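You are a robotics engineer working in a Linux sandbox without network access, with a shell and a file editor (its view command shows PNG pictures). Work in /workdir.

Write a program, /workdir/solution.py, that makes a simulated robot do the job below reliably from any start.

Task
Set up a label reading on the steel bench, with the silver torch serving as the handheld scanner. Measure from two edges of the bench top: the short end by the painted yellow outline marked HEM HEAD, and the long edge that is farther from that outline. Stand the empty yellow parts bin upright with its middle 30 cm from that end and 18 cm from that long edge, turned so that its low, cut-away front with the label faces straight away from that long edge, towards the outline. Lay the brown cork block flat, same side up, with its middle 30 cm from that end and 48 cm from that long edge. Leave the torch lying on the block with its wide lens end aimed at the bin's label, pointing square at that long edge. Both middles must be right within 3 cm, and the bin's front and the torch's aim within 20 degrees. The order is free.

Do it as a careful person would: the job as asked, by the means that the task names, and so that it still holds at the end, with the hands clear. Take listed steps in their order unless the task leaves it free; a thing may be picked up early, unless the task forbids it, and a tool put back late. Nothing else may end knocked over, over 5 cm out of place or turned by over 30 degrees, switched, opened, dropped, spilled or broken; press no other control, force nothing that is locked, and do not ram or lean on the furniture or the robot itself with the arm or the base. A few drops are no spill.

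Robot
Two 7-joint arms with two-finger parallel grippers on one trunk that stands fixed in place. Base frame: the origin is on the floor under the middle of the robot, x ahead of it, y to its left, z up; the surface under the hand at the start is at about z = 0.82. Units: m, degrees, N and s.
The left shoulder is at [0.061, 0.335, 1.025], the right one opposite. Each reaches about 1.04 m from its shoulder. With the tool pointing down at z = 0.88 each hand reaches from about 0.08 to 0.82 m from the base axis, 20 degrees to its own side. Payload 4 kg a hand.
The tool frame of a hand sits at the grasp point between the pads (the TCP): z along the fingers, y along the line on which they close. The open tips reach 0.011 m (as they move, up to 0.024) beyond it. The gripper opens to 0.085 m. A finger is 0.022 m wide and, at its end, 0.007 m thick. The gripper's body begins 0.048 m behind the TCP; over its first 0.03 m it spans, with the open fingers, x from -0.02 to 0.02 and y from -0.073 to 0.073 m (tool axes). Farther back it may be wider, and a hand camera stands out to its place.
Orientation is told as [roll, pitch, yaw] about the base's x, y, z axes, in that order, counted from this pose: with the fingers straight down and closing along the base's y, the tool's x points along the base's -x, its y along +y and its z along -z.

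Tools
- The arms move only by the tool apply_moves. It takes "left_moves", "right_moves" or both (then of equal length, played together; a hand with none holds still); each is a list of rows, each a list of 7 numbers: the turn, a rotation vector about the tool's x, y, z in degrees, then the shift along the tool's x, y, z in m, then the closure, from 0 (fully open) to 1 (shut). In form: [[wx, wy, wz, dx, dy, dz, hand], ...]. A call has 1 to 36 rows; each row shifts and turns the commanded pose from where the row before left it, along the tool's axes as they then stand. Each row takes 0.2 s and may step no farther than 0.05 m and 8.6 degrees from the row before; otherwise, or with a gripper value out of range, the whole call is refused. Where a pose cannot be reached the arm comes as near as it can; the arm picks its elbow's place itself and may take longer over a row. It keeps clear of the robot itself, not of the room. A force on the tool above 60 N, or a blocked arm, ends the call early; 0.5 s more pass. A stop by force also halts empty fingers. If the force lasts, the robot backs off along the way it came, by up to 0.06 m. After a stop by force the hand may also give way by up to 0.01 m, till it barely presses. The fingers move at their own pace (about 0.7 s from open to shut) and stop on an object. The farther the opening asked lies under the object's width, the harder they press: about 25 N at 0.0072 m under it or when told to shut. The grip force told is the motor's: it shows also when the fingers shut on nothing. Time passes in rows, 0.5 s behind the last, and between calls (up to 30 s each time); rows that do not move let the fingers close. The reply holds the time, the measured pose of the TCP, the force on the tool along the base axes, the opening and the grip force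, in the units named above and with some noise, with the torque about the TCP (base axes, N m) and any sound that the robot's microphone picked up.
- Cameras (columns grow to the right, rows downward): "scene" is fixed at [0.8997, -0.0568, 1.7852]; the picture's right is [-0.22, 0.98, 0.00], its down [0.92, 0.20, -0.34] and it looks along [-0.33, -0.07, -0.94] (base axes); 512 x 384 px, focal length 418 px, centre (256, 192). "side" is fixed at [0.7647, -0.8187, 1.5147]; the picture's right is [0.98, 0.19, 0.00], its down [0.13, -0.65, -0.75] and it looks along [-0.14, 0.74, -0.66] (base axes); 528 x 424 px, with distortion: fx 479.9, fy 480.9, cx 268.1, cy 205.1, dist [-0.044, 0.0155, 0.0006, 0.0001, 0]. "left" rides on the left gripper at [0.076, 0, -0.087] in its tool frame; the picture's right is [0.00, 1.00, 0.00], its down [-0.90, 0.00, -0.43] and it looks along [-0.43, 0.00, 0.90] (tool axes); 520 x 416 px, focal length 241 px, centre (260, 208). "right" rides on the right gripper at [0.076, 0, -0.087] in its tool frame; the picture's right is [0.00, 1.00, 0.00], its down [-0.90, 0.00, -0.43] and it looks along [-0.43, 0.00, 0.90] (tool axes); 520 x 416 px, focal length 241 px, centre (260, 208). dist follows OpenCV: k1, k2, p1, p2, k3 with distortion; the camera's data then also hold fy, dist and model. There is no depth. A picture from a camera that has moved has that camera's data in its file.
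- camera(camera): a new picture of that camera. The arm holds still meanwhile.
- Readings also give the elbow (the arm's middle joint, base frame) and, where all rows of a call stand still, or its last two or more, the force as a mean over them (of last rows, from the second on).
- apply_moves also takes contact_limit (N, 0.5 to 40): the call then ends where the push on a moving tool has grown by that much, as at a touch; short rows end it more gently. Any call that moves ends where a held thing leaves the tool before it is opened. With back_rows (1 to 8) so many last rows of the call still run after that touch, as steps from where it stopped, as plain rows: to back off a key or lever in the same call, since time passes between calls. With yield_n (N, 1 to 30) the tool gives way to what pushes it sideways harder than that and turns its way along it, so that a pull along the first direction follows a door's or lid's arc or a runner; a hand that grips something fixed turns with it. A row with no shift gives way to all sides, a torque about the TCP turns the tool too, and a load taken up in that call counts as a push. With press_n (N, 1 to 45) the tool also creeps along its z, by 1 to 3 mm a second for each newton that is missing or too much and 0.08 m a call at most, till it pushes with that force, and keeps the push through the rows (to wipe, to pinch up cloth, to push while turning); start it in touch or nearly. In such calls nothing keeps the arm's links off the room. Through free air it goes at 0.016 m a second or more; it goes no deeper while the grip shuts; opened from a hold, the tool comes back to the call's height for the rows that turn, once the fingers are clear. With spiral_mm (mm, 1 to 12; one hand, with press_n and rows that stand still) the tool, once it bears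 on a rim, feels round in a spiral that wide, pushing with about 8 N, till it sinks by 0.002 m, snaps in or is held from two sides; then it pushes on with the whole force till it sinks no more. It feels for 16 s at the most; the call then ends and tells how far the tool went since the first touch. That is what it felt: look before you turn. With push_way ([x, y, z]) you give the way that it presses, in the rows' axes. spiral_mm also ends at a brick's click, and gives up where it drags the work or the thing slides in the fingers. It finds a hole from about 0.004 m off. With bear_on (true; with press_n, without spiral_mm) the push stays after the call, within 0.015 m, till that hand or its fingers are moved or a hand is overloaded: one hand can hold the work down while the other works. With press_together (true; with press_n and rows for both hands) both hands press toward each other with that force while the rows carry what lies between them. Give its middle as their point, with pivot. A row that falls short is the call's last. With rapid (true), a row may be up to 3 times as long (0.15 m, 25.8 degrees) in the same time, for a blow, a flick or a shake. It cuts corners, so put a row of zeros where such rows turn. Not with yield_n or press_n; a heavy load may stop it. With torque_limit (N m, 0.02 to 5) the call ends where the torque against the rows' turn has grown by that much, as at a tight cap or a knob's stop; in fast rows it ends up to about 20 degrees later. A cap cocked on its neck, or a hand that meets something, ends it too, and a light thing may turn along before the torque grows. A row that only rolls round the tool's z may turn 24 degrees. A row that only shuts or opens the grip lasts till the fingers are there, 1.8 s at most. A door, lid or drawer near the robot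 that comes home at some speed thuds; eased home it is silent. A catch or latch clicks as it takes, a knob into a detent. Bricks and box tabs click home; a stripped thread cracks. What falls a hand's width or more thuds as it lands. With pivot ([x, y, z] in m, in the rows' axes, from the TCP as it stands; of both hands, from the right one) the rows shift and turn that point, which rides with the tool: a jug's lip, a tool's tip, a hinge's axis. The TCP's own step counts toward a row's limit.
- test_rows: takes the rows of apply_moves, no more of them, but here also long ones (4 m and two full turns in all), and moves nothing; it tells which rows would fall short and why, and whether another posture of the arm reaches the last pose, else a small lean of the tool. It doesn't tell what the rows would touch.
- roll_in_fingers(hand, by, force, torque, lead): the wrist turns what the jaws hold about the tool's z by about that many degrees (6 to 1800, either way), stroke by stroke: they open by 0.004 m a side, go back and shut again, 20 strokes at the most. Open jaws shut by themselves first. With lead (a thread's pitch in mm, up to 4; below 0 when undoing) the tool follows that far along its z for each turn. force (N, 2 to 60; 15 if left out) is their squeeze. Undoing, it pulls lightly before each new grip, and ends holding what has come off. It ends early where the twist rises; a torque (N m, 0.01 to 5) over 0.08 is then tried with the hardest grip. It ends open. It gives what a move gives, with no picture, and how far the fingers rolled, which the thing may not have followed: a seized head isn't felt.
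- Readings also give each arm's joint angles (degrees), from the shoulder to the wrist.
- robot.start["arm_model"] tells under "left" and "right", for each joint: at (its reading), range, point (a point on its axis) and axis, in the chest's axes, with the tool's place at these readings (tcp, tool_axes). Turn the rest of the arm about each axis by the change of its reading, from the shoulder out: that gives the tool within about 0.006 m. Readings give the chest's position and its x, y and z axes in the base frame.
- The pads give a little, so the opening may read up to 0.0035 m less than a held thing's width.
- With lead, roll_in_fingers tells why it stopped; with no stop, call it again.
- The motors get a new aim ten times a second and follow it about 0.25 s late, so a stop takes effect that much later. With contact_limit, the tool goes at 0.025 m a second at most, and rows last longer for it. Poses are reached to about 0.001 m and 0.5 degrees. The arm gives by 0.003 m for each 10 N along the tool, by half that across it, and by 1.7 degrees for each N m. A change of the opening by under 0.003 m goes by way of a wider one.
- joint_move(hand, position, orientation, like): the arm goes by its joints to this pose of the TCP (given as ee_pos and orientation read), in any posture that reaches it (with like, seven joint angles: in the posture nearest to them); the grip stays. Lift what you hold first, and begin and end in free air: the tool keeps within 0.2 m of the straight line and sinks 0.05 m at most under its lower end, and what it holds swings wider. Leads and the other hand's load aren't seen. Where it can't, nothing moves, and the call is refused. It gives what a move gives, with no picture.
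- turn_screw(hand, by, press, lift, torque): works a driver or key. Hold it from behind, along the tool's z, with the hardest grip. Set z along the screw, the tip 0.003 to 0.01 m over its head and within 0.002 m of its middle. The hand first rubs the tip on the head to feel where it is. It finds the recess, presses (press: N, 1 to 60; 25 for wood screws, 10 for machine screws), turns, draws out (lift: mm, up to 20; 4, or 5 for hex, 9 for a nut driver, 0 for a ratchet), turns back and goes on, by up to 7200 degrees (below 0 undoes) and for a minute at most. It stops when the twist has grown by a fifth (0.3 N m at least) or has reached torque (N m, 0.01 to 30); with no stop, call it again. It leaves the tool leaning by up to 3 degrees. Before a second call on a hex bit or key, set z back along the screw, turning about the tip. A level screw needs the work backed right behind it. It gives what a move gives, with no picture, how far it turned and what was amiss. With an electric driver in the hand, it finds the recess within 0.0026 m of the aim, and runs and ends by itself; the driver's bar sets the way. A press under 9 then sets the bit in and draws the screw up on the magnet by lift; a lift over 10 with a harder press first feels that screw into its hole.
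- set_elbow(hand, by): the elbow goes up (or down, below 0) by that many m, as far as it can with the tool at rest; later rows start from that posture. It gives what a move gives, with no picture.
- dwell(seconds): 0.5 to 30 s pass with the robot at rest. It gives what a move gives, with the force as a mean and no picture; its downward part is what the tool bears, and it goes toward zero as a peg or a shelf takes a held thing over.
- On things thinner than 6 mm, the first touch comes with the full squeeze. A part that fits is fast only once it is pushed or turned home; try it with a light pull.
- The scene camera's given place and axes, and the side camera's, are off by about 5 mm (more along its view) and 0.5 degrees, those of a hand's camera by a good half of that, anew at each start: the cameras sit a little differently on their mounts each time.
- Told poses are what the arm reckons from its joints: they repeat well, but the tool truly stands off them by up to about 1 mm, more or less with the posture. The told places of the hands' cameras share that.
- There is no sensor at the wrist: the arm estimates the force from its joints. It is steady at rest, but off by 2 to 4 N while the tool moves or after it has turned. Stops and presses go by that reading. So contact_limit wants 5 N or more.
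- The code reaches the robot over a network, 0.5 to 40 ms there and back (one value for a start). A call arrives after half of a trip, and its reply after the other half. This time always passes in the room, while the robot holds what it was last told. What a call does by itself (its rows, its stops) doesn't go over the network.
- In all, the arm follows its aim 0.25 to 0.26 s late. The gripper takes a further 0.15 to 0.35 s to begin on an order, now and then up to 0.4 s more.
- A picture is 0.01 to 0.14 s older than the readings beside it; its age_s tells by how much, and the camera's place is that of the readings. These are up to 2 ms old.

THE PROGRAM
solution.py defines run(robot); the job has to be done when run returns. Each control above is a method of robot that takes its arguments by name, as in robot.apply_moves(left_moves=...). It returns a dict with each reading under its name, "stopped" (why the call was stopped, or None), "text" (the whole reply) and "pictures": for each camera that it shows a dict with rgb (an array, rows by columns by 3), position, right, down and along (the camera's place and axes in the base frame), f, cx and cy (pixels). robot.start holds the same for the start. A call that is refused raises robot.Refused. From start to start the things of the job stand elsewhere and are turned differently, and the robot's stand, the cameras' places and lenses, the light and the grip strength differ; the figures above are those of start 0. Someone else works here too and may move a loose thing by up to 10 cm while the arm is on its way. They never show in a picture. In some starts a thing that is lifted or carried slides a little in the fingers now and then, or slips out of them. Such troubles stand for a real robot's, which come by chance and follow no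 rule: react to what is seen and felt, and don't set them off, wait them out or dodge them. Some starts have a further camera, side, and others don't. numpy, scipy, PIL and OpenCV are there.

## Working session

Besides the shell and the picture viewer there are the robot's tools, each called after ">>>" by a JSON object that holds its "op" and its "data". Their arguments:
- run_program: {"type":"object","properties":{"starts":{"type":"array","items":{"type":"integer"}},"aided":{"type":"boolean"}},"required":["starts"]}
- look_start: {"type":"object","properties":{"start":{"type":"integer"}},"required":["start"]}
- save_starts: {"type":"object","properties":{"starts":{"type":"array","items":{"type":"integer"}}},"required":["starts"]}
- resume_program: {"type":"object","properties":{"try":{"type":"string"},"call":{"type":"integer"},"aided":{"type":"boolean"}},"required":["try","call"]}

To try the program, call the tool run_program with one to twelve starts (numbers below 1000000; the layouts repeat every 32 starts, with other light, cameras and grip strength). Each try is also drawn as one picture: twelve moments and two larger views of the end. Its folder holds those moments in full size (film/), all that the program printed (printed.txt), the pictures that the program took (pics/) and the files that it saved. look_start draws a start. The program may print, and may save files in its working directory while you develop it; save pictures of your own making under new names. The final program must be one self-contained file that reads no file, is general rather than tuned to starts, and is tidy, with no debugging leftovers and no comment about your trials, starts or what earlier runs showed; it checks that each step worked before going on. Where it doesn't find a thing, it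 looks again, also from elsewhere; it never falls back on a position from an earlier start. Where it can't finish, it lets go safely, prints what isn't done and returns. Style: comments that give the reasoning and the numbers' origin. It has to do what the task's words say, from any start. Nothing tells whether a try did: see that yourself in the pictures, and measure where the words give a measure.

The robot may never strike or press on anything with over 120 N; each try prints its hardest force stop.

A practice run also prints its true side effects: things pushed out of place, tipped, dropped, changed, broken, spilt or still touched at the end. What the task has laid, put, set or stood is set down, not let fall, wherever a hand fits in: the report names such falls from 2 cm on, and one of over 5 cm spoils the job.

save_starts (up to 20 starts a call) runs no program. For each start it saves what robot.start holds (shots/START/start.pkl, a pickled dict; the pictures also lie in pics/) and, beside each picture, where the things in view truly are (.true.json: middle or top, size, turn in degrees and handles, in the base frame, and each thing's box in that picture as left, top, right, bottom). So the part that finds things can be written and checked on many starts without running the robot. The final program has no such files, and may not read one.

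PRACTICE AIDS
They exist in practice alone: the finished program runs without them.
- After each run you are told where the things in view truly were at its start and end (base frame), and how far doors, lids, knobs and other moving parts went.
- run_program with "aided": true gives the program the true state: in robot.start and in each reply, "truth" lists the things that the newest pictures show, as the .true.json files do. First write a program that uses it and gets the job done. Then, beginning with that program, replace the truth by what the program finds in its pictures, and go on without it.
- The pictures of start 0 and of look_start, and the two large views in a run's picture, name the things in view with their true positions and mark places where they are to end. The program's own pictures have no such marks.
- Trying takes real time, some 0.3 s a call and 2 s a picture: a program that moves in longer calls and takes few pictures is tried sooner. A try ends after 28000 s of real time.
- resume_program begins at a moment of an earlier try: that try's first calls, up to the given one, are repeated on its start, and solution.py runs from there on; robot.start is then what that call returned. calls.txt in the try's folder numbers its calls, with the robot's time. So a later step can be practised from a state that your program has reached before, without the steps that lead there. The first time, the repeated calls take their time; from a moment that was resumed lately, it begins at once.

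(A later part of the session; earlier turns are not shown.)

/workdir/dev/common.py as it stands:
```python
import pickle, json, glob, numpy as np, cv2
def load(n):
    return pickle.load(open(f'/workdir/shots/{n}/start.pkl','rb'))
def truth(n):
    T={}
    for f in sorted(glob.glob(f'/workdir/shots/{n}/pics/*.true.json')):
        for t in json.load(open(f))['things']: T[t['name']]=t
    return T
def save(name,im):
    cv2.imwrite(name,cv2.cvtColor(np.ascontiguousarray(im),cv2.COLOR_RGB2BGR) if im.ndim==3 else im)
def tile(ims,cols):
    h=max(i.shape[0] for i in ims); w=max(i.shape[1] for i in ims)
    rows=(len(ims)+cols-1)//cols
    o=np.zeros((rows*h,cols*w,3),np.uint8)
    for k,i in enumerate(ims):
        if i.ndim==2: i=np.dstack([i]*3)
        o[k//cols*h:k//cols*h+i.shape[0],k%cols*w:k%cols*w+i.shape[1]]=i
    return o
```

View /workdir/dev/t.png

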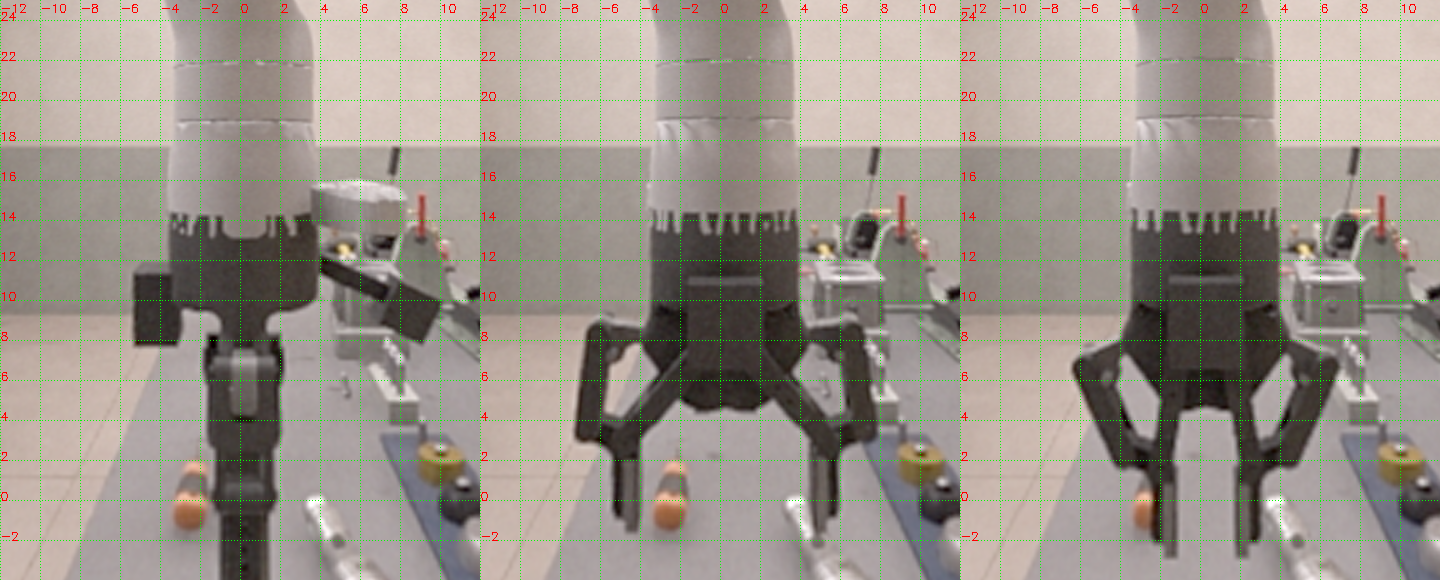

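```bash
cd /workdir/dev; cat > col.py <<'E'
from common import *
np.set_printoptions(precision=2,suppress=True,linewidth=200)
def proj(p,W):
    d=np.atleast_2d(W)-p['position']; z=d@p['along']; x=d@p['right']/z; y=d@p['down']/z
    if 'dist' in p:
        r=x*x+y*y; k=1+p['dist'][0]*r+p['dist'][1]*r*r; x=x*k;y=y*k
    return np.c_[p['cx']+p['f']*x-.5,p['cy']+p.get('fy',p['f'])*y-.5]
def samp(p,im,W):
    uv=proj(p,W).round().astype(int); h,w=im.shape[:2]
    if p['f']<250: h=240
    ok=(uv[:,0]>=0)&(uv[:,0]<w)&(uv[:,1]>=0)&(uv[:,1]<h); return im[uv[ok,1],uv[ok,0]]
rng=np.random.default_rng(0)
def box(t,s,z):
    a=np.radians(t['yaw']); R=np.array([[np.cos(a),-np.sin(a)],[np.sin(a),np.cos(a)]])
    q=(rng.random((200,2))-.5)*s@R.T+t['centre'][:2]; return np.c_[q,np.full(200,z)]
plot=np.full((900,700,3),255,np.uint8)
S={}
for n in range(32):
    s=load(n);T=truth(n)
    for c,p in s['pictures'].items():
        L=np.log(cv2.GaussianBlur(p['rgb'].astype('f4'),(0,0),0.8)+4)
        F=np.dstack([L[...,0]-L[...,1],L[...,1]-L[...,2],L[...,1]])
        B=samp(p,F,np.c_[rng.uniform(.37,.8,2000),rng.uniform(-.4,.23,2000),np.full(2000,.82)])
        B=B[B[:,1]<0.3]
        if len(B)<30: continue
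        m=np.median(B,0)
        D={'bench':B[:200],'bin':samp(p,F,box(T['parts bin'],[.13,.2],.83)),'cork':samp(p,F,box(T['sanding block'],[.08,.03],.85)),
           'floor':samp(p,F,np.c_[rng.uniform(.3,.5,200),rng.uniform(.38,.42,200),np.full(200,.82)])}
        if 'cross screwdriver' in T:
            t=dict(T['cross screwdriver']); t['centre']=np.array(t['centre'])+[0,.093,0]; D['orange']=samp(p,F,box(t,[.005,.015],.84))[:20]
        for k,v in D.items(): S.setdefault(k,[]).append(v-m)
        S.setdefault('m',[]).append(m[None])
for k,col in (('bin',(200,180,0)),('cork',(130,70,0)),('floor',(255,0,255)),('bench',(0,0,255)),('orange',(255,0,0)),('m',(0,255,0))):
    v=np.vstack(S[k]); print(k,'\n',np.percentile(v,[0,2,10,50,90,98,100],axis=0).T)
    u=np.clip((v[:,:2]*500+150).astype(int),0,[699,899]); plot[u[:,1],u[:,0]]=col
plot[::50,::4]=0; plot[::4,::50]=0; plot[150]=0; plot[:,150]=0
save('t.png',plot)
E
python3 col.py
```

```text
bin 
 [[-0.02  0.05  0.14  0.17  0.21  0.24  0.34]
 [ 0.    0.19  0.68  0.87  1.03  1.12  1.9 ]
 [-1.06 -0.61 -0.37  0.05  0.25  0.39  0.53]]
cork 
 [[ 0.01  0.18  0.21  0.23  0.25  0.27  0.3 ]
 [ 0.01  0.33  0.36  0.39  0.42  0.44  0.5 ]
 [-0.79 -0.13 -0.07  0.03  0.31  0.39  0.5 ]]
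floor 
 [[-0.28 -0.01  0.06  0.11  0.12  0.17  0.73]
 [-0.43 -0.    0.06  0.1   0.13  0.27  1.54]
 [-2.24 -1.6  -0.57 -0.18 -0.    0.15  0.38]]
bench 
 [[-0.14 -0.03 -0.01  0.    0.02  0.06  0.44]
 [-0.24 -0.02 -0.01  0.    0.03  0.11  0.33]
 [-2.45 -0.62 -0.24  0.    0.19  0.36  0.89]]
orange 
 [[-0.02  0.    0.3   0.46  0.57  0.62  0.89]
 [-0.01 -0.    0.19  0.4   0.55  0.6   0.78]
 [-1.71 -1.04 -0.8  -0.21  0.1   0.22  0.41]]
m 
 [[-0.01  0.01  0.03  0.06  0.1   0.13  0.19]
 [-0.06 -0.05 -0.03 -0.    0.03  0.06  0.09]
 [ 4.49  4.62  4.71  4.92  5.04  5.14  5.17]]
```

View /workdir/dev/t.png

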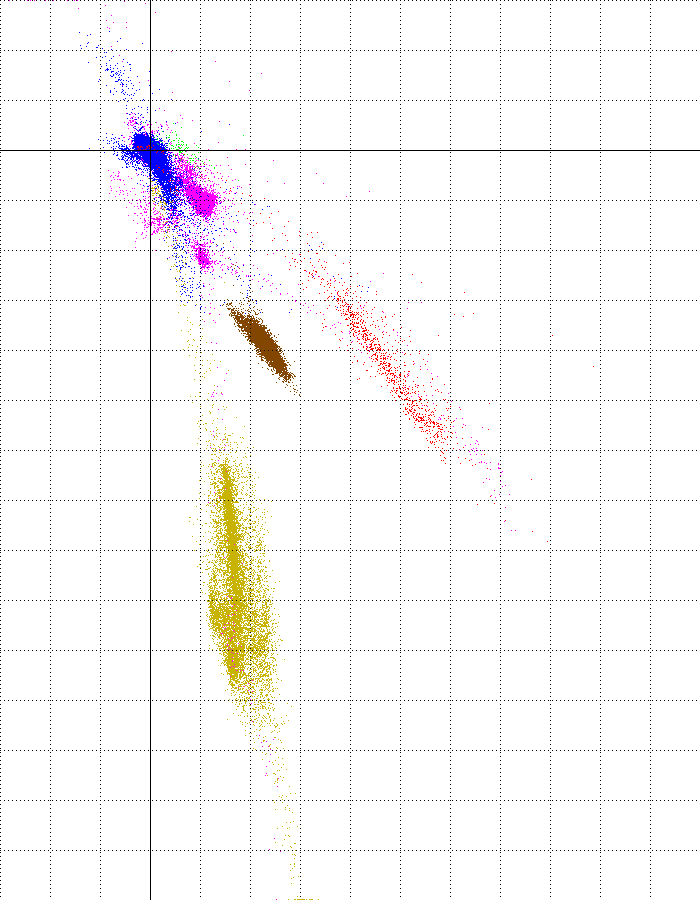

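```bash
cd /workdir/dev; cat > p0_head.py <<'E'
"""Set up a label reading: stand the parts bin, lay the cork block, lay the torch on the block.

The program works in rounds. It looks at the bench, picks the first thing that is not where the
task wants it, moves that thing, and looks again, until all three are seen in place. A thing that
somebody moves, or that slips from the fingers, is thereby found anew and taken again.

Poses of things are 4 x 4 matrices in the base frame. Lengths are in m and angles in radians.
"""
import itertools
from dataclasses import dataclass

import cv2
import numpy as np
from scipy import ndimage
from scipy.spatial.transform import Rotation

DEG = np.pi / 180
BENCH_Z = 0.82              # height of the bench top, from the robot's description

# The task's measures.
FROM_END = 0.30
BIN_FROM_EDGE = 0.18
BLOCK_FROM_EDGE = 0.48


class GiveUp(Exception):
    """The job cannot be finished; the message tells why."""


class Setback(Exception):
    """A step did not work out; the program looks again and plans anew."""


# ------------------------------------------------------------------------------------------------
# Geometry
# ------------------------------------------------------------------------------------------------

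def wrap(angle):
    return (angle + np.pi) % (2 * np.pi) - np.pi


def frame(x=0.0, y=0.0, z=0.0, yaw=0.0, pitch=0.0):
    """The pose at (x, y, z) that is turned by pitch about y, then by yaw about z."""
    cy, sy, cp, sp = np.cos(yaw), np.sin(yaw), np.cos(pitch), np.sin(pitch)
    return np.array([[cy * cp, -sy, cy * sp, x], [sy * cp, cy, sy * sp, y],
                     [-sp, 0, cp, z], [0, 0, 0, 1]])


def heading(pose):
    return np.arctan2(pose[1, 0], pose[0, 0])


def apply(pose, points):
    return points @ pose[:3, :3].T + pose[:3, 3]


def apart(a, b):
    """How far two poses are from each other, seen from above."""
    return np.hypot(*(a[:2, 3] - b[:2, 3]))


def box(xs, ys, zs):
    return np.array(list(itertools.product(xs, ys, zs)), float)


def skin(corners, spacing=0.012):
    """Points all over a solid whose eight corners are given in the order of box()."""
    counts = [max(2, int(np.linalg.norm(corners[k] - corners[0]) / spacing) + 2) for k in (4, 2, 1)]
    shares = box(*[np.linspace(0, 1, n) for n in counts])
    shares = shares[((shares == 0) | (shares == 1)).any(axis=1)]
    unit = box((0, 1), (0, 1), (0, 1))
    return np.prod(1 - np.abs(shares[:, None] - unit), axis=2) @ corners


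E
cat > p1_shapes.py <<'E'
# ------------------------------------------------------------------------------------------------
# Shapes of the things and of the hand, measured on close pictures
# ------------------------------------------------------------------------------------------------

@dataclass(eq=False)
class Thing:
    """Its frame is under its middle, with x along its length, towards its front or lens."""
    name: str
    size: tuple             # length, width, height
    parts: list             # convex pieces that together make its outline
    surface: str            # the View attribute that marks its pixels
    symmetry: float         # the turn after which it looks the same again
    thickness: float        # between the pads, where it is gripped


def bin_parts():
    """Floor, back, the front that is cut down to 0.065, the sides and the two front posts."""
    x, y, top = 0.1165, 0.073, 0.125
    parts = [box((-x, x), (-y, y), (0,)), box((-x,), (-y, y), (0, top)),
             box((x,), (-y, y), (0, 0.065))]
    for side in (-1, 1):
        parts += [box((-x, x), (side * y,), (0, top)),
                  box((x,), (side * y, side * (y - 0.012)), (0, top))]
    return parts


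# Along the torch as it lies: x, height of its axis, radius. Tail, neck, back of the head, lens.
TORCH_RINGS = ((-0.083, 0.0145, 0.0145), (0.018, 0.020, 0.0145),
               (0.045, 0.021, 0.021), (0.083, 0.023, 0.0215))


def torch_parts():
    turn = np.arange(12) * 30 * DEG
    rings = [np.column_stack([np.full(12, x), r * np.cos(turn), z + r * np.sin(turn)])
             for x, z, r in TORCH_RINGS]
    return [np.vstack(pair) for pair in zip(rings, rings[1:])]


BIN = Thing('bin', (0.235, 0.15, 0.125), bin_parts(), 'yellow', 2 * np.pi, 0.003)
BLOCK = Thing('block', (0.11, 0.062, 0.03), [box((-0.055, 0.055), (-0.031, 0.031), (0, 0.03))],
              'cork', np.pi, 0.062)
TORCH = Thing('torch', (0.167, 0.044, 0.044), torch_parts(), 'metal', 2 * np.pi, 0.029)
THINGS = (BIN, BLOCK, TORCH)
BIN_LABEL = box((0.1175,), (-0.052, 0.052), (0.032, 0.058))

FULL_GAP = 0.0853           # what the open gripper reads
WRIST_TO_TCP = 0.31         # from the arm model


def tip_reach(gap):
    """How far the fingertips stand beyond the TCP: 0.024 shut, 0.011 open, on 0.057 m links."""
    return 0.0245 - 0.057 + np.sqrt(0.057 ** 2 - (gap / 2 - 0.0057) ** 2)


def finger_parts(gap):
    """Pad, knuckle and links of both fingers, in the tool frame."""
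    half, tip = gap / 2, tip_reach(gap)
    links = box((-0.019, 0.019), (0.005, 0.072), (-0.07, tip - 0.05))
    links[1::2, 1] = (half, half + 0.034) * 2
    finger = [box((-0.011, 0.011), (half, half + 0.013), (tip - 0.038, tip)),
              box((-0.018, 0.018), (half, half + 0.032), (tip - 0.05, tip - 0.038)), links]
    return finger + [part * (1, -1, 1) for part in finger]


PALM = box((-0.02, 0.02), (-0.038, 0.038), (-0.095, -0.047))
HAND_BACK = [box((-0.02, 0.02), (-0.072, 0.072), (-0.095, -0.07)),      # cranks of the fingers
             box((-0.056, 0.038), (-0.038, 0.038), (-0.13, -0.078)),    # body and cable box
             box((0.038, 0.10), (-0.025, 0.025), (-0.125, -0.078)),     # camera
             box((-0.04, 0.085), (-0.047, 0.047), (-0.165, -0.13)),     # the wrist's collar
             box((-0.042, 0.042), (-0.042, 0.042), (-0.35, -0.165))]    # wrist


def tool_pose(readings, side):
    pose = frame(*readings[side + '_ee_pos'])
    turn = Rotation.from_euler('xyz', readings[side + '_orientation'], degrees=True)
    pose[:3, :3] = turn.as_matrix() @ np.diag([-1.0, 1, -1])
    return pose


def shoulder(side):
    return np.array([0.06, 0.33 if side == 'left' else -0.33, 1.025])


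E
cat > p2_see.py <<'E'
# ------------------------------------------------------------------------------------------------
# Seeing
# ------------------------------------------------------------------------------------------------

def disc(radius):
    size = 2 * max(1, int(round(radius))) + 1
    return cv2.getStructuringElement(cv2.MORPH_ELLIPSE, (size, size))


def morph(mask, operation, radius):
    return cv2.morphologyEx(mask.astype(np.uint8), operation, disc(radius)) > 0


def plane(xs, ys, z):
    return box(xs, ys, (z,)).reshape(len(xs), len(ys), 3)


def fill_hull(mask, pixels, value=1):
    corners = cv2.convexHull((np.clip(pixels, -5000, 5000) * 16).astype(np.int32))
    cv2.fillConvexPoly(mask, corners, value, shift=4)


class View:
    """One picture: its camera, and what kind of surface each pixel shows."""

    def __init__(self, name, picture, readings):
        self.name = name
        self.position = np.array(picture['position'], float)
        self.axes = np.array([picture['right'], picture['down'], picture['along']], float)
        self.focal = np.array([picture['f'], picture.get('fy', picture['f'])])
        self.centre = np.array([picture['cx'], picture['cy']]) - 0.5
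        self.radial = picture['dist'][:2] if 'dist' in picture else None
        self.shape = picture['rgb'].shape[:2]
        self.on_hand = name in ('left', 'right')
        self.clear = ~self._robot_mask(readings)
        self._classify(np.asarray(picture['rgb'], np.float32))

    def project(self, points):
        local = (points - self.position) @ self.axes.T
        flat = local[..., :2] / np.maximum(local[..., 2:], 1e-3)
        if self.radial is not None:
            square = np.minimum((flat ** 2).sum(axis=-1, keepdims=True), 1.0)
            flat = flat * (1 + self.radial[0] * square + self.radial[1] * square ** 2)
        return flat * self.focal + self.centre

    def sample(self, image, grid):
        """The image's values at a 2-D array of points in space; 0 outside the picture."""
        pixels = np.clip(self.project(grid), -10, 2000).astype(np.float32)
        return cv2.remap(image.astype(np.float32), pixels[..., 0], pixels[..., 1], cv2.INTER_LINEAR)

    def error(self, point):
        """Fixed cameras are off by 5 mm and 0.5 degrees, hand cameras by a good half of that."""
        distance = np.linalg.norm(point - self.position)
        return np.hypot(0.005, 0.5 * DEG * distance) * (0.6 if self.on_hand else 1.0)

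    def scale(self, point):
        """Pixels for each metre at that point."""
        return self.focal[0] / max(0.08, (point - self.position) @ self.axes[2])

    def _robot_mask(self, readings):
        mask = np.zeros(self.shape, np.uint8)
        ball = box(*[(-1, 0, 1)] * 3)
        ball *= 0.06 / np.maximum(1, np.linalg.norm(ball, axis=1, keepdims=True))   # arm's radius
        for side in ('left', 'right'):
            tool = tool_pose(readings, side)
            parts = finger_parts(readings[side + '_finger_gap']) + [PALM]
            parts = [apply(tool, part) for part in parts + (HAND_BACK if side != self.name else [])]
            joints = [shoulder(side) - (0, 0, 0.28), shoulder(side), readings[side + '_elbow'],
                      apply(tool, np.array([0, 0, -WRIST_TO_TCP]))]
            for start, end in zip(joints, joints[1:]):
                knots = np.linspace(start, end, 5)
                parts += [np.vstack([a + ball, b + ball]) for a, b in zip(knots, knots[1:])]
            for part in parts:
                if ((part - self.position) @ self.axes[2]).min() > 0.01:
                    fill_hull(mask, self.project(part))
        return morph(mask, cv2.MORPH_DILATE, 5)

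    def _classify(self, rgb):
        """Sort pixels by log(R/G), log(G/B) and log(G), each counted from the bench's own.

        That takes out the camera's colour cast and exposure. The two ratios are then about
        (0.11, 0.10) for the floor, (0.23, 0.39) for cork, (0.17, 0.87) for the yellow of bin and
        paint, and (0.46, 0.40) for orange tool handles; the limits lie between these.
        """
        logs = np.log(cv2.GaussianBlur(rgb, (0, 0), 0.8) + 4)
        tones = np.dstack([logs[..., 0] - logs[..., 1], logs[..., 1] - logs[..., 2], logs[..., 1]])
        rows, columns = np.indices(self.shape)
        rays = np.dstack([(columns - self.centre[0]) / self.focal[0],
                          (rows - self.centre[1]) / self.focal[1], np.ones(self.shape)]) @ self.axes
        depth = (BENCH_Z - self.position[2]) / np.minimum(rays[..., 2], -1e-3)
        spots = self.position + rays * depth[..., None]
        # Most of what is neither dark nor vivid within the arms' reach ahead is the bench.
        plain = self.clear & (tones[..., 1] < 0.25) & (tones[..., 2] > np.log(50))
        ahead = plain & (np.hypot(spots[..., 0] - 0.7, spots[..., 1] + 0.1) < 0.35)
        bench = ahead if ahead.sum() > 2000 else plain if plain.any() else self.clear
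        red, yellow, light = np.moveaxis(tones - np.median(tones[bench], axis=0), 2, 0)

        self.dark = light < -0.85
        self.yellow = (yellow > 0.42) & (red < 0.4 * yellow) & (red > 0)
        self.cork = (yellow > 0.22) & (red > 0.42 * yellow) & (red < 0.9 * yellow)
        smooth_red = cv2.GaussianBlur(red, (0, 0), 1.0)
        self.steel = (np.abs(smooth_red) < 0.055) & (np.abs(yellow) < 0.12) & (light > -0.6)
        self.floor = (smooth_red > 0.055) & (yellow < 0.22)

        # The torch is as grey as the bench, but full of sharp glints and shadows. Its pixels are
        # those between strong edges that do not belong to something coloured.
        scale = self.focal[0] / np.median(depth[bench])
        slope = np.hypot(cv2.Sobel(light, cv2.CV_32F, 1, 0), cv2.Sobel(light, cv2.CV_32F, 0, 1)) / 8
        edges = slope > max(0.025, 3.5 * np.median(slope[bench]))
        coloured = morph((np.abs(yellow) > 0.22) | (np.abs(red) > 0.15), cv2.MORPH_OPEN, 1)
        black = morph(self.dark, cv2.MORPH_OPEN, 0.008 * scale)     # spares the torch's switch
        other = morph(coloured | black, cv2.MORPH_DILATE, 3) | ~self.clear
        busy = morph(edges & ~other, cv2.MORPH_CLOSE, 0.008 * scale)
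        self.metal = morph(busy, cv2.MORPH_ERODE, 1) & ~other

    def outline(self, thing, pose):
        mask = np.zeros(self.shape, np.uint8)
        for part in thing.parts:
            fill_hull(mask, self.project(apply(pose, part)))
        return mask > 0


class Witness:
    """What one picture says for or against poses of one thing near a guess."""

    def __init__(self, view, thing, guess, others):
        self.view, self.thing = view, thing
        self.points = np.vstack(thing.parts)
        self.cuts = np.cumsum([len(part) for part in thing.parts])[:-1]
        reach = thing.size[0] / 2 + 0.07
        room = guess[:3, 3] + box((-reach, reach), (-reach, reach), (0, thing.size[2]))
        pixels = view.project(room)
        self.low, high = [np.clip(limit, 0, view.shape[::-1]).astype(int)
                          for limit in (pixels.min(axis=0), pixels.max(axis=0))]
        self.votes = votes(view, thing, others)[self.low[1]:high[1], self.low[0]:high[0]].copy()
        self.scale = view.scale(guess[:3, 3])
        self.trust = view.error(guess[:3, 3]) ** -2

    def draw(self, pose):
        mask = np.zeros(self.votes.shape, np.uint8)
        for pixels in np.split(self.view.project(apply(pose, self.points)) - self.low, self.cuts):
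            fill_hull(mask, pixels)
        if self.thing is BIN and (self.view.position - pose[:3, 3]) @ pose[:3, 0] > BIN_LABEL[0, 0]:
            fill_hull(mask, self.view.project(apply(pose, BIN_LABEL)) - self.low, 0)
        return mask

    def score(self, pose):
        """The area inside the outline that looks like the thing, less the area that does not."""
        mask = self.draw(pose)
        return cv2.mean(self.votes, mask)[0] * cv2.countNonZero(mask) * self.trust / self.scale ** 2

    def match(self, pose):
        """How well the outline is filled and its surround empty (1 at best); the share in view."""
        mask = self.draw(pose)
        away = cv2.distanceTransform(1 - mask, cv2.DIST_L2, 3) / self.scale
        known = self.votes != 0
        inside, around = known & (mask > 0), known & (away > 0.006) & (away < 0.02)
        if inside.sum() < 30 or around.sum() < 30:
            return 0.0, 0.0
        share = inside.sum() / self.scale ** 2 / (self.thing.size[0] * self.thing.size[1])
        return (self.votes[inside] > 0).mean() - (self.votes[around] > 0).mean(), min(1.0, share)


def votes(view, thing, others):
    """For each pixel: 1 if it looks like the thing, -1 if not, 0 if the thing may be hidden."""
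    own = getattr(view, thing.surface)
    known = view.clear.copy()
    for other, pose in others.items():
        if other.size[2] > thing.size[2]:
            known &= own | ~view.outline(other, pose)
    return np.where(own, 1, -1).astype(np.float32) * known


def climb(score, steps, rounds):
    """The offsets, starting from none, with the highest score; the steps halve in each round."""
    moves = np.vstack([np.diag(steps), -np.diag(steps)])
    best = np.zeros(len(steps))
    top = score(best)
    for _ in range(rounds):
        for _ in range(8):
            before = top
            for move in moves:
                value = score(best + move)
                if value > top:
                    best, top = best + move, value
            if top == before:
                break
        moves = moves / 2
    return best, top


@dataclass
class Sighting:
    pose: np.ndarray
    score: float
    match: float


def testify(views, thing, guess, others):
    witnesses = [Witness(view, thing, guess, others) for view in views]
    return [witness for witness in witnesses if np.count_nonzero(witness.votes) > 100]


def judge(witnesses, pose):
    if not witnesses:
        return Sighting(pose, 0.0, 0.0)
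    matches, shares = np.array([witness.match(pose) for witness in witnesses]).T
    weights = shares * [witness.trust for witness in witnesses]
    match = matches @ weights / weights.sum() if shares.sum() > 0.25 else 0.0
    return Sighting(pose, sum(witness.score(pose) for witness in witnesses), match)


def fit(views, thing, guess, others):
    """Slide and turn a resting thing from a guess, either end first, to match the pictures."""
    witnesses = testify(views, thing, guess, others)

    def refine(start, step, rounds):
        def pose(offset):
            return start @ frame(offset[0], offset[1], yaw=offset[2])
        offset, top = climb(lambda offset: sum(w.score(pose(offset)) for w in witnesses),
                            (step, step, 2 * step / thing.size[0]), rounds)
        return pose(offset), top

    rough, _ = refine(guess, 0.008, 2)
    turns = np.arange(0, 2 * np.pi, np.pi) if thing.symmetry > np.pi else [0.0]
    ways = [refine(rough @ frame(yaw=turn), 0.004, 3) for turn in turns]
    return judge(witnesses, max(ways, key=lambda way: way[1])[0])


def search(views, thing, bench, others):
    """Look for a thing all over the bench within reach.

    The pictures are laid into one map from above, the thing's footprint is tried at each place
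    and turn, and the best few places are fitted properly.
    """
    cell = 0.005
    grid = plane(np.arange(0.15, 1.1, cell), np.arange(-0.7, 0.7, cell), BENCH_Z + 0.02)
    total = sum(view.sample(votes(view, thing, others), grid) for view in views)
    total /= np.maximum(1, sum(view.sample(view.clear, grid) for view in views))
    total[bench.margin(grid) < -0.03] = -1
    half = np.array(thing.size[:2]) / 2 * (1, 0.75 if thing is TORCH else 1)    # its mean width
    span = np.arange(-int(np.hypot(*half + 0.025) / cell), int(np.hypot(*half + 0.025) / cell) + 1)
    offsets = plane(span * cell, span * cell, 0)
    turns = np.arange(0, 180, 10) * DEG
    scores = []
    for turn in turns:
        beyond = (np.abs(apply(frame(yaw=-turn), offsets)[..., :2]) - half).max(axis=2)
        inside, around = beyond <= 0, (beyond > 0.005) & (beyond < 0.025)
        scores.append(cv2.filter2D(total, -1, inside / inside.sum() - around / around.sum() / 2))
    scores = np.array(scores)
    peaks = scores.max(axis=0)
    best, highest = None, peaks.max()
    for _ in range(3):
        at = np.unravel_index(peaks.argmax(), peaks.shape)
        if best and peaks[at] < 0.5 * highest:
            break
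        guess = frame(*grid[at][:2], BENCH_Z, turns[scores[:, at[0], at[1]].argmax()])
        sighting = fit(views, thing, guess, others)
        if not best or sighting.match > best.match:
            best = sighting
        peaks[np.linalg.norm(grid - grid[at], axis=2) < 0.08] = -9
    return best


class Bench:
    """The corner of the bench top from which the task measures.

    The robot stands at the long edge that is away from the painted outline, with the outline's
    short end to its left. In the corner's frame the top is where x > 0 and y < 0.
    """

    def __init__(self, views):
        """Find the square corner that takes in the most steel and the least floor."""
        rough = max((self._best_corner(views, turn * DEG, 0.01) for turn in range(-24, 25, 3)),
                    key=lambda found: found[0])[1]
        turns = heading(rough) + np.arange(-2, 2.1, 0.5) * DEG
        self.corner = max((self._best_corner(views, turn, 0.003) for turn in turns),
                          key=lambda found: found[0])[1]

    @staticmethod
    def _best_corner(views, turn, cell):
        middle = frame(0.45, 0.0, BENCH_Z, turn)
        span = np.arange(-0.6, 0.6, cell)
        local = plane(span, span, 0)
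        grid = apply(middle, local)
        total = sum(view.sample((1.0 * view.steel - view.floor - view.dark) * view.clear, grid)
                    / view.error(middle[:3, 3]) for view in views)
        total *= np.linalg.norm(local, axis=2) < 0.6        # the same ground for every turn
        sums = total[::-1].cumsum(axis=0)[::-1].cumsum(axis=1)
        i, j = np.unravel_index(sums.argmax(), sums.shape)
        return sums[i, j], middle @ frame(span[i] - cell / 2, span[j] + cell / 2)

    def place(self, from_edge, from_end, yaw=0.0):
        """A pose on the top; with yaw 0 it faces straight away from the long edge."""
        return self.corner @ frame(from_edge, -from_end, yaw=yaw)

    def margin(self, points):
        """How far the points lie inside the two edges."""
        local = apply(np.linalg.inv(self.corner), points)
        return np.minimum(local[..., 0], -local[..., 1])


E
cat p0_head.py p1_shapes.py p2_see.py > see.py
cat > t_see.py <<'E'
import sys,time
from common import *
from see import *
cv2.setNumThreads(1)
NAMES={BIN:'parts bin',BLOCK:'sanding block',TORCH:'torch'}
def tpose(th,t): return frame(t['centre'][0],t['centre'][1],t['foot_top_z'][0],(t['yaw']-(90 if th is BIN else 0))*DEG)
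def classes(v,rgb):
    o=(rgb*0.5).astype(np.uint8)
    for m,c in ((v.steel,(60,60,160)),(v.floor,(120,60,120)),(v.yellow,(255,255,0)),(v.cork,(255,100,0)),(v.metal,(0,255,255))): o[m]=c
    o[~v.clear]=rgb[~v.clear]//2+np.array([0,70,0],np.uint8)
    return o
def overlay(v,rgb,poses):
    o=rgb.copy()
    for th,p in poses.items():
        cs,_=cv2.findContours(v.outline(th,p).astype(np.uint8),cv2.RETR_LIST,cv2.CHAIN_APPROX_NONE); cv2.drawContours(o,cs,-1,(255,0,0),1)
    return o
if __name__=='__main__':
  for n in map(int,sys.argv[2:]):
    s=load(n);T=truth(n); t=time.time()
    V=[View(c,p,s) for c,p in s['pictures'].items() if c!=sys.argv[1]]
    t1=time.time(); b=Bench(V); t2=time.time()
    out=f'{n:3d} bench {b.corner[0,3]:.3f} {b.corner[1,3]:.3f} {heading(b.corner)/DEG:4.1f}'
    poses={}
    for th in THINGS:
        g=search(V,th,b,poses); poses[th]=g.pose; tp=tpose(th,T[NAMES[th]])
        d=(g.pose-tp)[:2,3]*1000; a=wrap((heading(g.pose)-heading(tp))*2*np.pi/th.symmetry)*th.symmetry/2/np.pi/DEG
        out+=f' | {th.name} {d[0]:4.0f} {d[1]:4.0f} {a:4.0f} m{g.match:.2f}'
    print(out,f'| t {t1-t:.1f} {t2-t1:.1f} {time.time()-t2:.1f}',flush=True)
  save('t.png',tile([classes(v,s['pictures'][v.name]['rgb']) for v in V[:3]]+[overlay(v,s['pictures'][v.name]['rgb'],poses) for v in V[:3]],3))
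E
export OMP_NUM_THREADS=1 OPENBLAS_NUM_THREADS=1; python3 t_see.py none $(seq 0 31)
```

```text
  0 bench 0.355 0.293 -0.5 | bin    5   -6   -1 m0.93 | block    5   -3    0 m0.92 | torch  129 -301 -173 m0.65 | t 0.1 0.8 0.5
  1 bench 0.301 0.252 -0.5 | bin   -1    2    0 m0.93 | block   -1    3    0 m0.85 | torch   -3    1    2 m0.86 | t 0.2 1.2 0.9
  2 bench 0.302 0.299  0.0 | bin    4    0   -0 m0.91 | block    2   -1    4 m0.83 | torch   -2    0    2 m0.83 | t 0.1 1.3 0.7
  3 bench 0.301 0.300 -0.5 | bin    6   -3   -1 m0.96 | block   -1    3    0 m0.91 | torch   -0    0    2 m0.69 | t 0.2 1.3 1.0
  4 bench 0.302 0.296  0.0 | bin    6   -1    2 m0.92 | block    5   -5    0 m0.85 | torch -205 -368  104 m0.78 | t 0.1 1.3 0.9
  5 bench 0.353 0.299  0.0 | bin    3    3   -0 m0.85 | block    4    4    0 m0.80 | torch   -4   10    1 m0.75 | t 0.1 1.3 0.6
  6 bench 0.352 0.251 -0.5 | bin    7    5   -2 m0.89 | block   14    2    0 m0.88 | torch   -7    0   -4 m0.63 | t 0.1 1.0 0.6
  7 bench 0.350 0.242  0.0 | bin    3   -3    2 m0.89 | block   -4   -3    3 m0.80 | torch   -3    2    3 m0.68 | t 0.1 1.1 0.8
  8 bench 0.304 0.303 -0.5 | bin    2    5    0 m0.91 | block    3   -1    0 m0.84 | torch   -5    1    2 m0.72 | t 0.1 1.1 0.8
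  9 bench 0.299 0.344  0.0 | bin    2   -1   -2 m0.88 | block    5   -1    0 m0.84 | torch   -4   -0    2 m0.74 | t 0.1 1.2 0.7
 10 bench 0.355 0.251 -0.5 | bin    4    1   -2 m0.89 | block   -2    1    2 m0.88 | torch  -10    9   -4 m0.69 | t 0.1 1.2 0.9
 11 bench 0.253 0.297 -0.5 | bin    7    3   -0 m0.94 | block    5    3    2 m0.87 | torch   -0    2    2 m0.70 | t 0.1 1.2 0.9
 12 bench 0.350 0.248  0.0 | bin    4    2    2 m0.94 | block    7   -0    2 m0.86 | torch   -3   -1   -2 m0.71 | t 0.1 1.2 0.8
 13 bench 0.347 0.248  0.0 | bin    2    7   -0 m0.91 | block   -4    3   -2 m0.83 | torch  552 -246  -97 m0.81 | t 0.1 1.2 0.6
 14 bench 0.305 0.348 -0.5 | bin    2   -3    1 m0.94 | block    2    2    0 m0.88 | torch   -2    1    1 m0.89 | t 0.1 1.3 0.8
 15 bench 0.352 0.251 -0.5 | bin    4    1   -1 m0.95 | block    3   -2    3 m0.82 | torch   -0    1    0 m0.61 | t 0.1 1.2 0.8
 16 bench 0.344 0.299  0.0 | bin   -2    3   -1 m0.94 | block   -6    2    2 m0.81 | torch  -10    5    0 m0.74 | t 0.1 1.3 0.8
 17 bench 0.301 0.300 -0.5 | bin    2    1    1 m0.96 | block   -1    1    0 m0.84 | torch   -5   -0    0 m0.71 | t 0.1 1.2 0.8
 18 bench 0.302 0.299  0.0 | bin    6   -0    2 m0.95 | block    1   -1    1 m0.83 | torch   -4    2   -3 m0.68 | t 0.1 1.2 1.0
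 19 bench 0.302 0.344  0.0 | bin    6   -1   -0 m0.95 | block    1    1    0 m0.86 | torch   -1    1    1 m0.82 | t 0.1 1.0 0.6
 20 bench 0.350 0.350 -0.5 | bin   12    2    1 m0.89 | block    2    2    2 m0.87 | torch   -2    1    2 m0.76 | t 0.1 0.9 0.5
 21 bench 0.251 0.350  0.0 | bin    5   -1   -0 m0.92 | block    2    3   -2 m0.81 | torch    2    1    2 m0.80 | t 0.1 0.9 0.6
 22 bench 0.302 0.299  0.0 | bin    2   -3   -3 m0.89 | block   13    3    1 m0.78 | torch    0    2    2 m0.79 | t 0.1 1.0 0.6
 23 bench 0.302 0.299  0.0 | bin    6    3   -0 m0.93 | block    6    0    4 m0.86 | torch    3   -1    1 m0.70 | t 0.1 1.1 0.5
 24 bench 0.253 0.294 -0.5 | bin    1   -4    0 m0.96 | block    0   -3    0 m0.85 | torch   -2    4    4 m0.84 | t 0.1 1.0 0.5
 25 bench 0.296 0.294  0.5 | bin    2    0    0 m0.95 | block    3    1    0 m0.86 | torch    0   -4    1 m0.87 | t 0.1 1.0 0.7
 26 bench 0.350 0.254  0.0 | bin    6   -0   -0 m0.90 | block    8   -2    2 m0.91 | torch   -2   -8   -4 m0.71 | t 0.2 1.3 0.9
 27 bench 0.299 0.302  0.0 | bin    6    1   -1 m0.88 | block    5    2   -1 m0.87 | torch  562 -132   48 m0.64 | t 0.2 1.3 0.8
 28 bench 0.347 0.251  0.0 | bin   -1    3    0 m0.82 | block    6    3    2 m0.86 | torch    1    2    4 m0.55 | t 0.2 1.3 0.6
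 29 bench 0.349 0.296 -0.5 | bin    2   -1    1 m0.86 | block   -0    1   -0 m0.85 | torch   94 -556  -90 m0.68 | t 0.1 1.1 0.6
 30 bench 0.302 0.302  0.0 | bin    7    1   -0 m0.93 | block    3    5    2 m0.88 | torch   -4   -4    3 m0.78 | t 0.1 1.1 0.6
 31 bench 0.241 0.345  0.5 | bin    0   -1   -1 m0.90 | block    0   -3    0 m0.85 | torch    2   -3    0 m0.83 | t 0.1 1.2 0.7
```

View /workdir/dev/t.png

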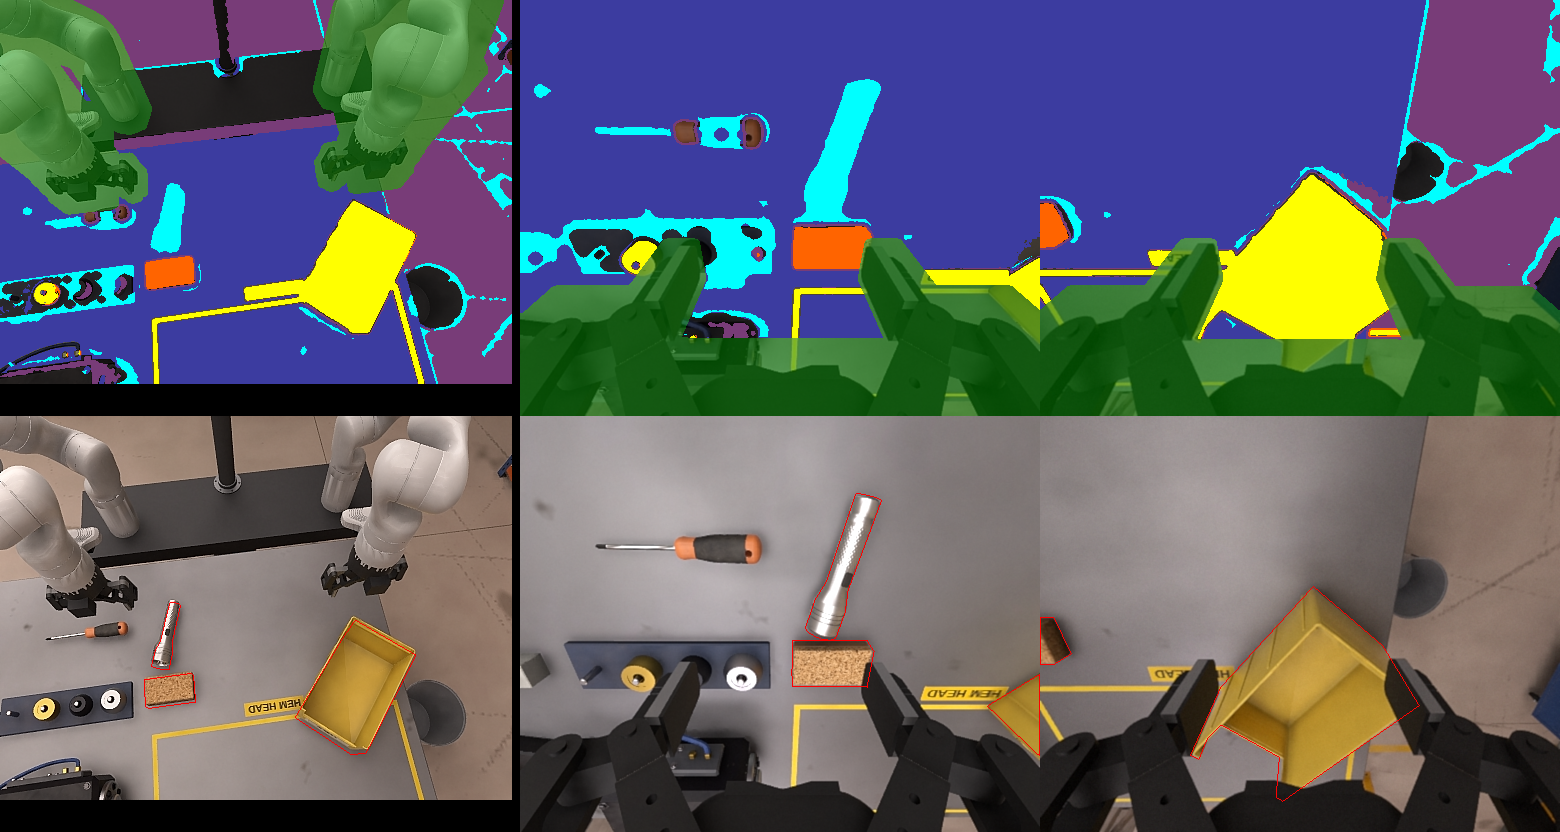

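```bash
cd /workdir/dev; python3 - <<'E'
import re
s=open('p1_shapes.py').read()
a=s.index("def finger_parts"); b=s.index("PALM =")
s=s[:a]+'''def finger_parts(gap):
    """Pad, knuckle, inner link and outer link of both fingers, in the tool frame."""
    half, tip = gap / 2, tip_reach(gap)
    inner = box((-0.019, 0.019), (0.008, 0.028), (-0.08, tip - 0.042))
    inner[1::2, 1] = (half, half + 0.016) * 2
    outer = box((-0.009, 0.009), (0.03, 0.072), (-0.07, tip - 0.042))
    outer[1::2, 1] = (half + 0.016, half + 0.033) * 2
    finger = [box((-0.011, 0.011), (half, half + 0.013), (tip - 0.038, tip)),
              box((-0.014, 0.014), (half, half + 0.032), (tip - 0.05, tip - 0.039)), inner, outer]
    return finger + [part * (1, -1, 1) for part in finger]


'''+s[b:]
open('p1_shapes.py','w').write(s)
s=open('p2_see.py').read()
s=s.replace("black = morph(self.dark, cv2.MORPH_OPEN, 0.008 * scale)     # spares the torch's switch","black = morph(light < -0.6, cv2.MORPH_OPEN, 0.008 * scale)  # spares the torch's switch")
open('p2_see.py','w').write(s)
E
cat p0_head.py p1_shapes.py p2_see.py > see.py
cat > t_dims.py <<'E'
from t_see import *
import see
D=[]
for n in range(32):
    s=load(n);T=truth(n)
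    for c,p in s['pictures'].items(): D.append((View(c,p,s),T))
def binp(v):
    xt,yt,xb,yb,fh,top,xf,xfb=v
    def P(fx,fy,z):
        k=z/top; X=(xfb+(xf-xfb)*k) if fx>0 else -(xb+(xt-xb)*k); return [X,fy*(yb+(yt-yb)*k),z]
    B=lambda a,b,c:np.array([P(*q) for q in itertools.product(a,b,c)])
    parts=[B((-1,1),(-1,1),(0,)),B((-1,),(-1,1),(0,top)),B((1,),(-1,1),(0,fh))]
    for s in (-1,1): parts+=[B((-1,1),(s,),(0,top)),B((1,),(s,s*.85),(0,top))]
    return parts
def blkp(v): return [box((-v[0],v[0]),(-v[1],v[1]),(v[2],v[3]))]
def torp(v):
    see.TORCH_RINGS=((v[0],.0145,v[4]),(v[1],.02,v[4]),(v[2],.021,v[5]),(v[3],.023,v[5])); return see.torch_parts()
for th,f,v0 in ((BIN,binp,[.1165,.073,.1165,.073,.065,.125,.1165,.1165]),(BLOCK,blkp,[.055,.031,0,.03]),(TORCH,torp,[-.083,.018,.045,.083,.0145,.021])):
    v0=np.array(v0)
    W=[]
    for v,T in D:
        p=tpose(th,T[NAMES[th]])
        for w in testify([v],th,p,{}): W.append([w,p])
    for it in range(2):
        for w,p in W:   # per view pixel shift
            w.points=np.vstack(f(v0)); low=w.low.astype(float)
            def sc(o): w.low=low+o; return w.score(p)
            o,_=climb(sc,(2,2),3); w.low=low+o
        def sc(o):
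            pts=np.vstack(f(v0+o)); t=0
            for w,p in W: w.points=pts; t+=w.score(p)
            return t
        o,_=climb(sc,[.002]*len(v0),3); v0=v0+o; print(th.name,v0.round(4))
E
export OMP_NUM_THREADS=1 OPENBLAS_NUM_THREADS=1; python3 t_dims.py; python3 t_see.py none 0 4 27 29 13
```

```text
bin [0.117  0.074  0.115  0.072  0.064  0.1225 0.1145 0.1145]
bin [0.117  0.074  0.115  0.072  0.0635 0.1225 0.1145 0.1145]
block [0.053 0.029 0.001 0.027]
block [0.053  0.029  0.0015 0.026 ]
torch [-0.08    0.0165  0.0385  0.082   0.0195  0.025 ]
torch [-0.0785  0.0185  0.0425  0.081   0.021   0.027 ]
  0 bench 0.355 0.293 -0.5 | bin    4   -8   -0 m0.93 | block    5   -3    0 m0.92 | torch    1   -5   -1 m0.56 | t 0.1 1.0 0.5
  4 bench 0.302 0.296  0.0 | bin    6   -1    2 m0.92 | block    5   -5    0 m0.85 | torch -205 -368  104 m0.78 | t 0.1 0.9 0.8
 27 bench 0.299 0.302  0.0 | bin    6    1   -1 m0.89 | block    5    2   -1 m0.88 | torch    0   -1    1 m0.70 | t 0.1 0.9 0.6
 29 bench 0.349 0.296 -0.5 | bin    2    1    1 m0.90 | block   -0    1   -0 m0.85 | torch  507   77   24 m0.88 | t 0.1 0.9 0.7
 13 bench 0.347 0.248  0.0 | bin    2    7   -0 m0.92 | block   -4    3   -2 m0.83 | torch   -5    2    1 m0.79 | t 0.2 1.6 0.7
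```

```bash
cd /workdir/dev; cat > t_m.py <<'E'
from t_see import *
ims=[]
for n,c in ((0,'right'),(0,'scene'),(28,'scene'),(28,'side'),(28,'right'),(14,'right'),(15,'right'),(6,'scene'),(12,'right'),(24,'right')):
    s=load(n);T=truth(n);p=s['pictures'][c];v=View(c,p,s);tp=tpose(TORCH,T['torch'])
    u=v.project(tp[:3,3]+[0,0,.02]); sc=v.scale(tp[:3,3]); r=int(sc*.11)
    L=np.log(cv2.GaussianBlur(p['rgb'][...,1].astype('f4'),(0,0),.8)+4)
    th=cv2.morphologyEx(L,cv2.MORPH_TOPHAT,disc(sc*.022))
    hp=np.abs(L-cv2.GaussianBlur(L,(0,0),1.5))
    m2=morph(morph(hp>max(.03,6*np.median(hp[v.steel&v.clear])),cv2.MORPH_CLOSE,sc*.01),cv2.MORPH_ERODE,1)
    print(np.median(hp[v.steel&v.clear]))
    for im in (p['rgb'],classes(v,p['rgb']),np.clip(hp*2000,0,255).astype(np.uint8),m2.astype(np.uint8)*255):
        if im.ndim==2: im=np.dstack([im]*3)
        if im is not p['rgb']: im=overlay(v,im,{TORCH:tp})
        ims.append(cv2.resize(cv2.getRectSubPix(im,(2*r,2*r),tuple(map(float,u.round()+.5))),(190,190)))
save('t.png',tile(ims,8))
E
python3 t_m.py | tr '\n' ' '
```

```text
0.0035538673 0.004406929 0.0034341812 0.0050332546 0.003083229 0.0032663345 0.0039863586 0.0040478706 0.0022902489 0.0020079613 
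```

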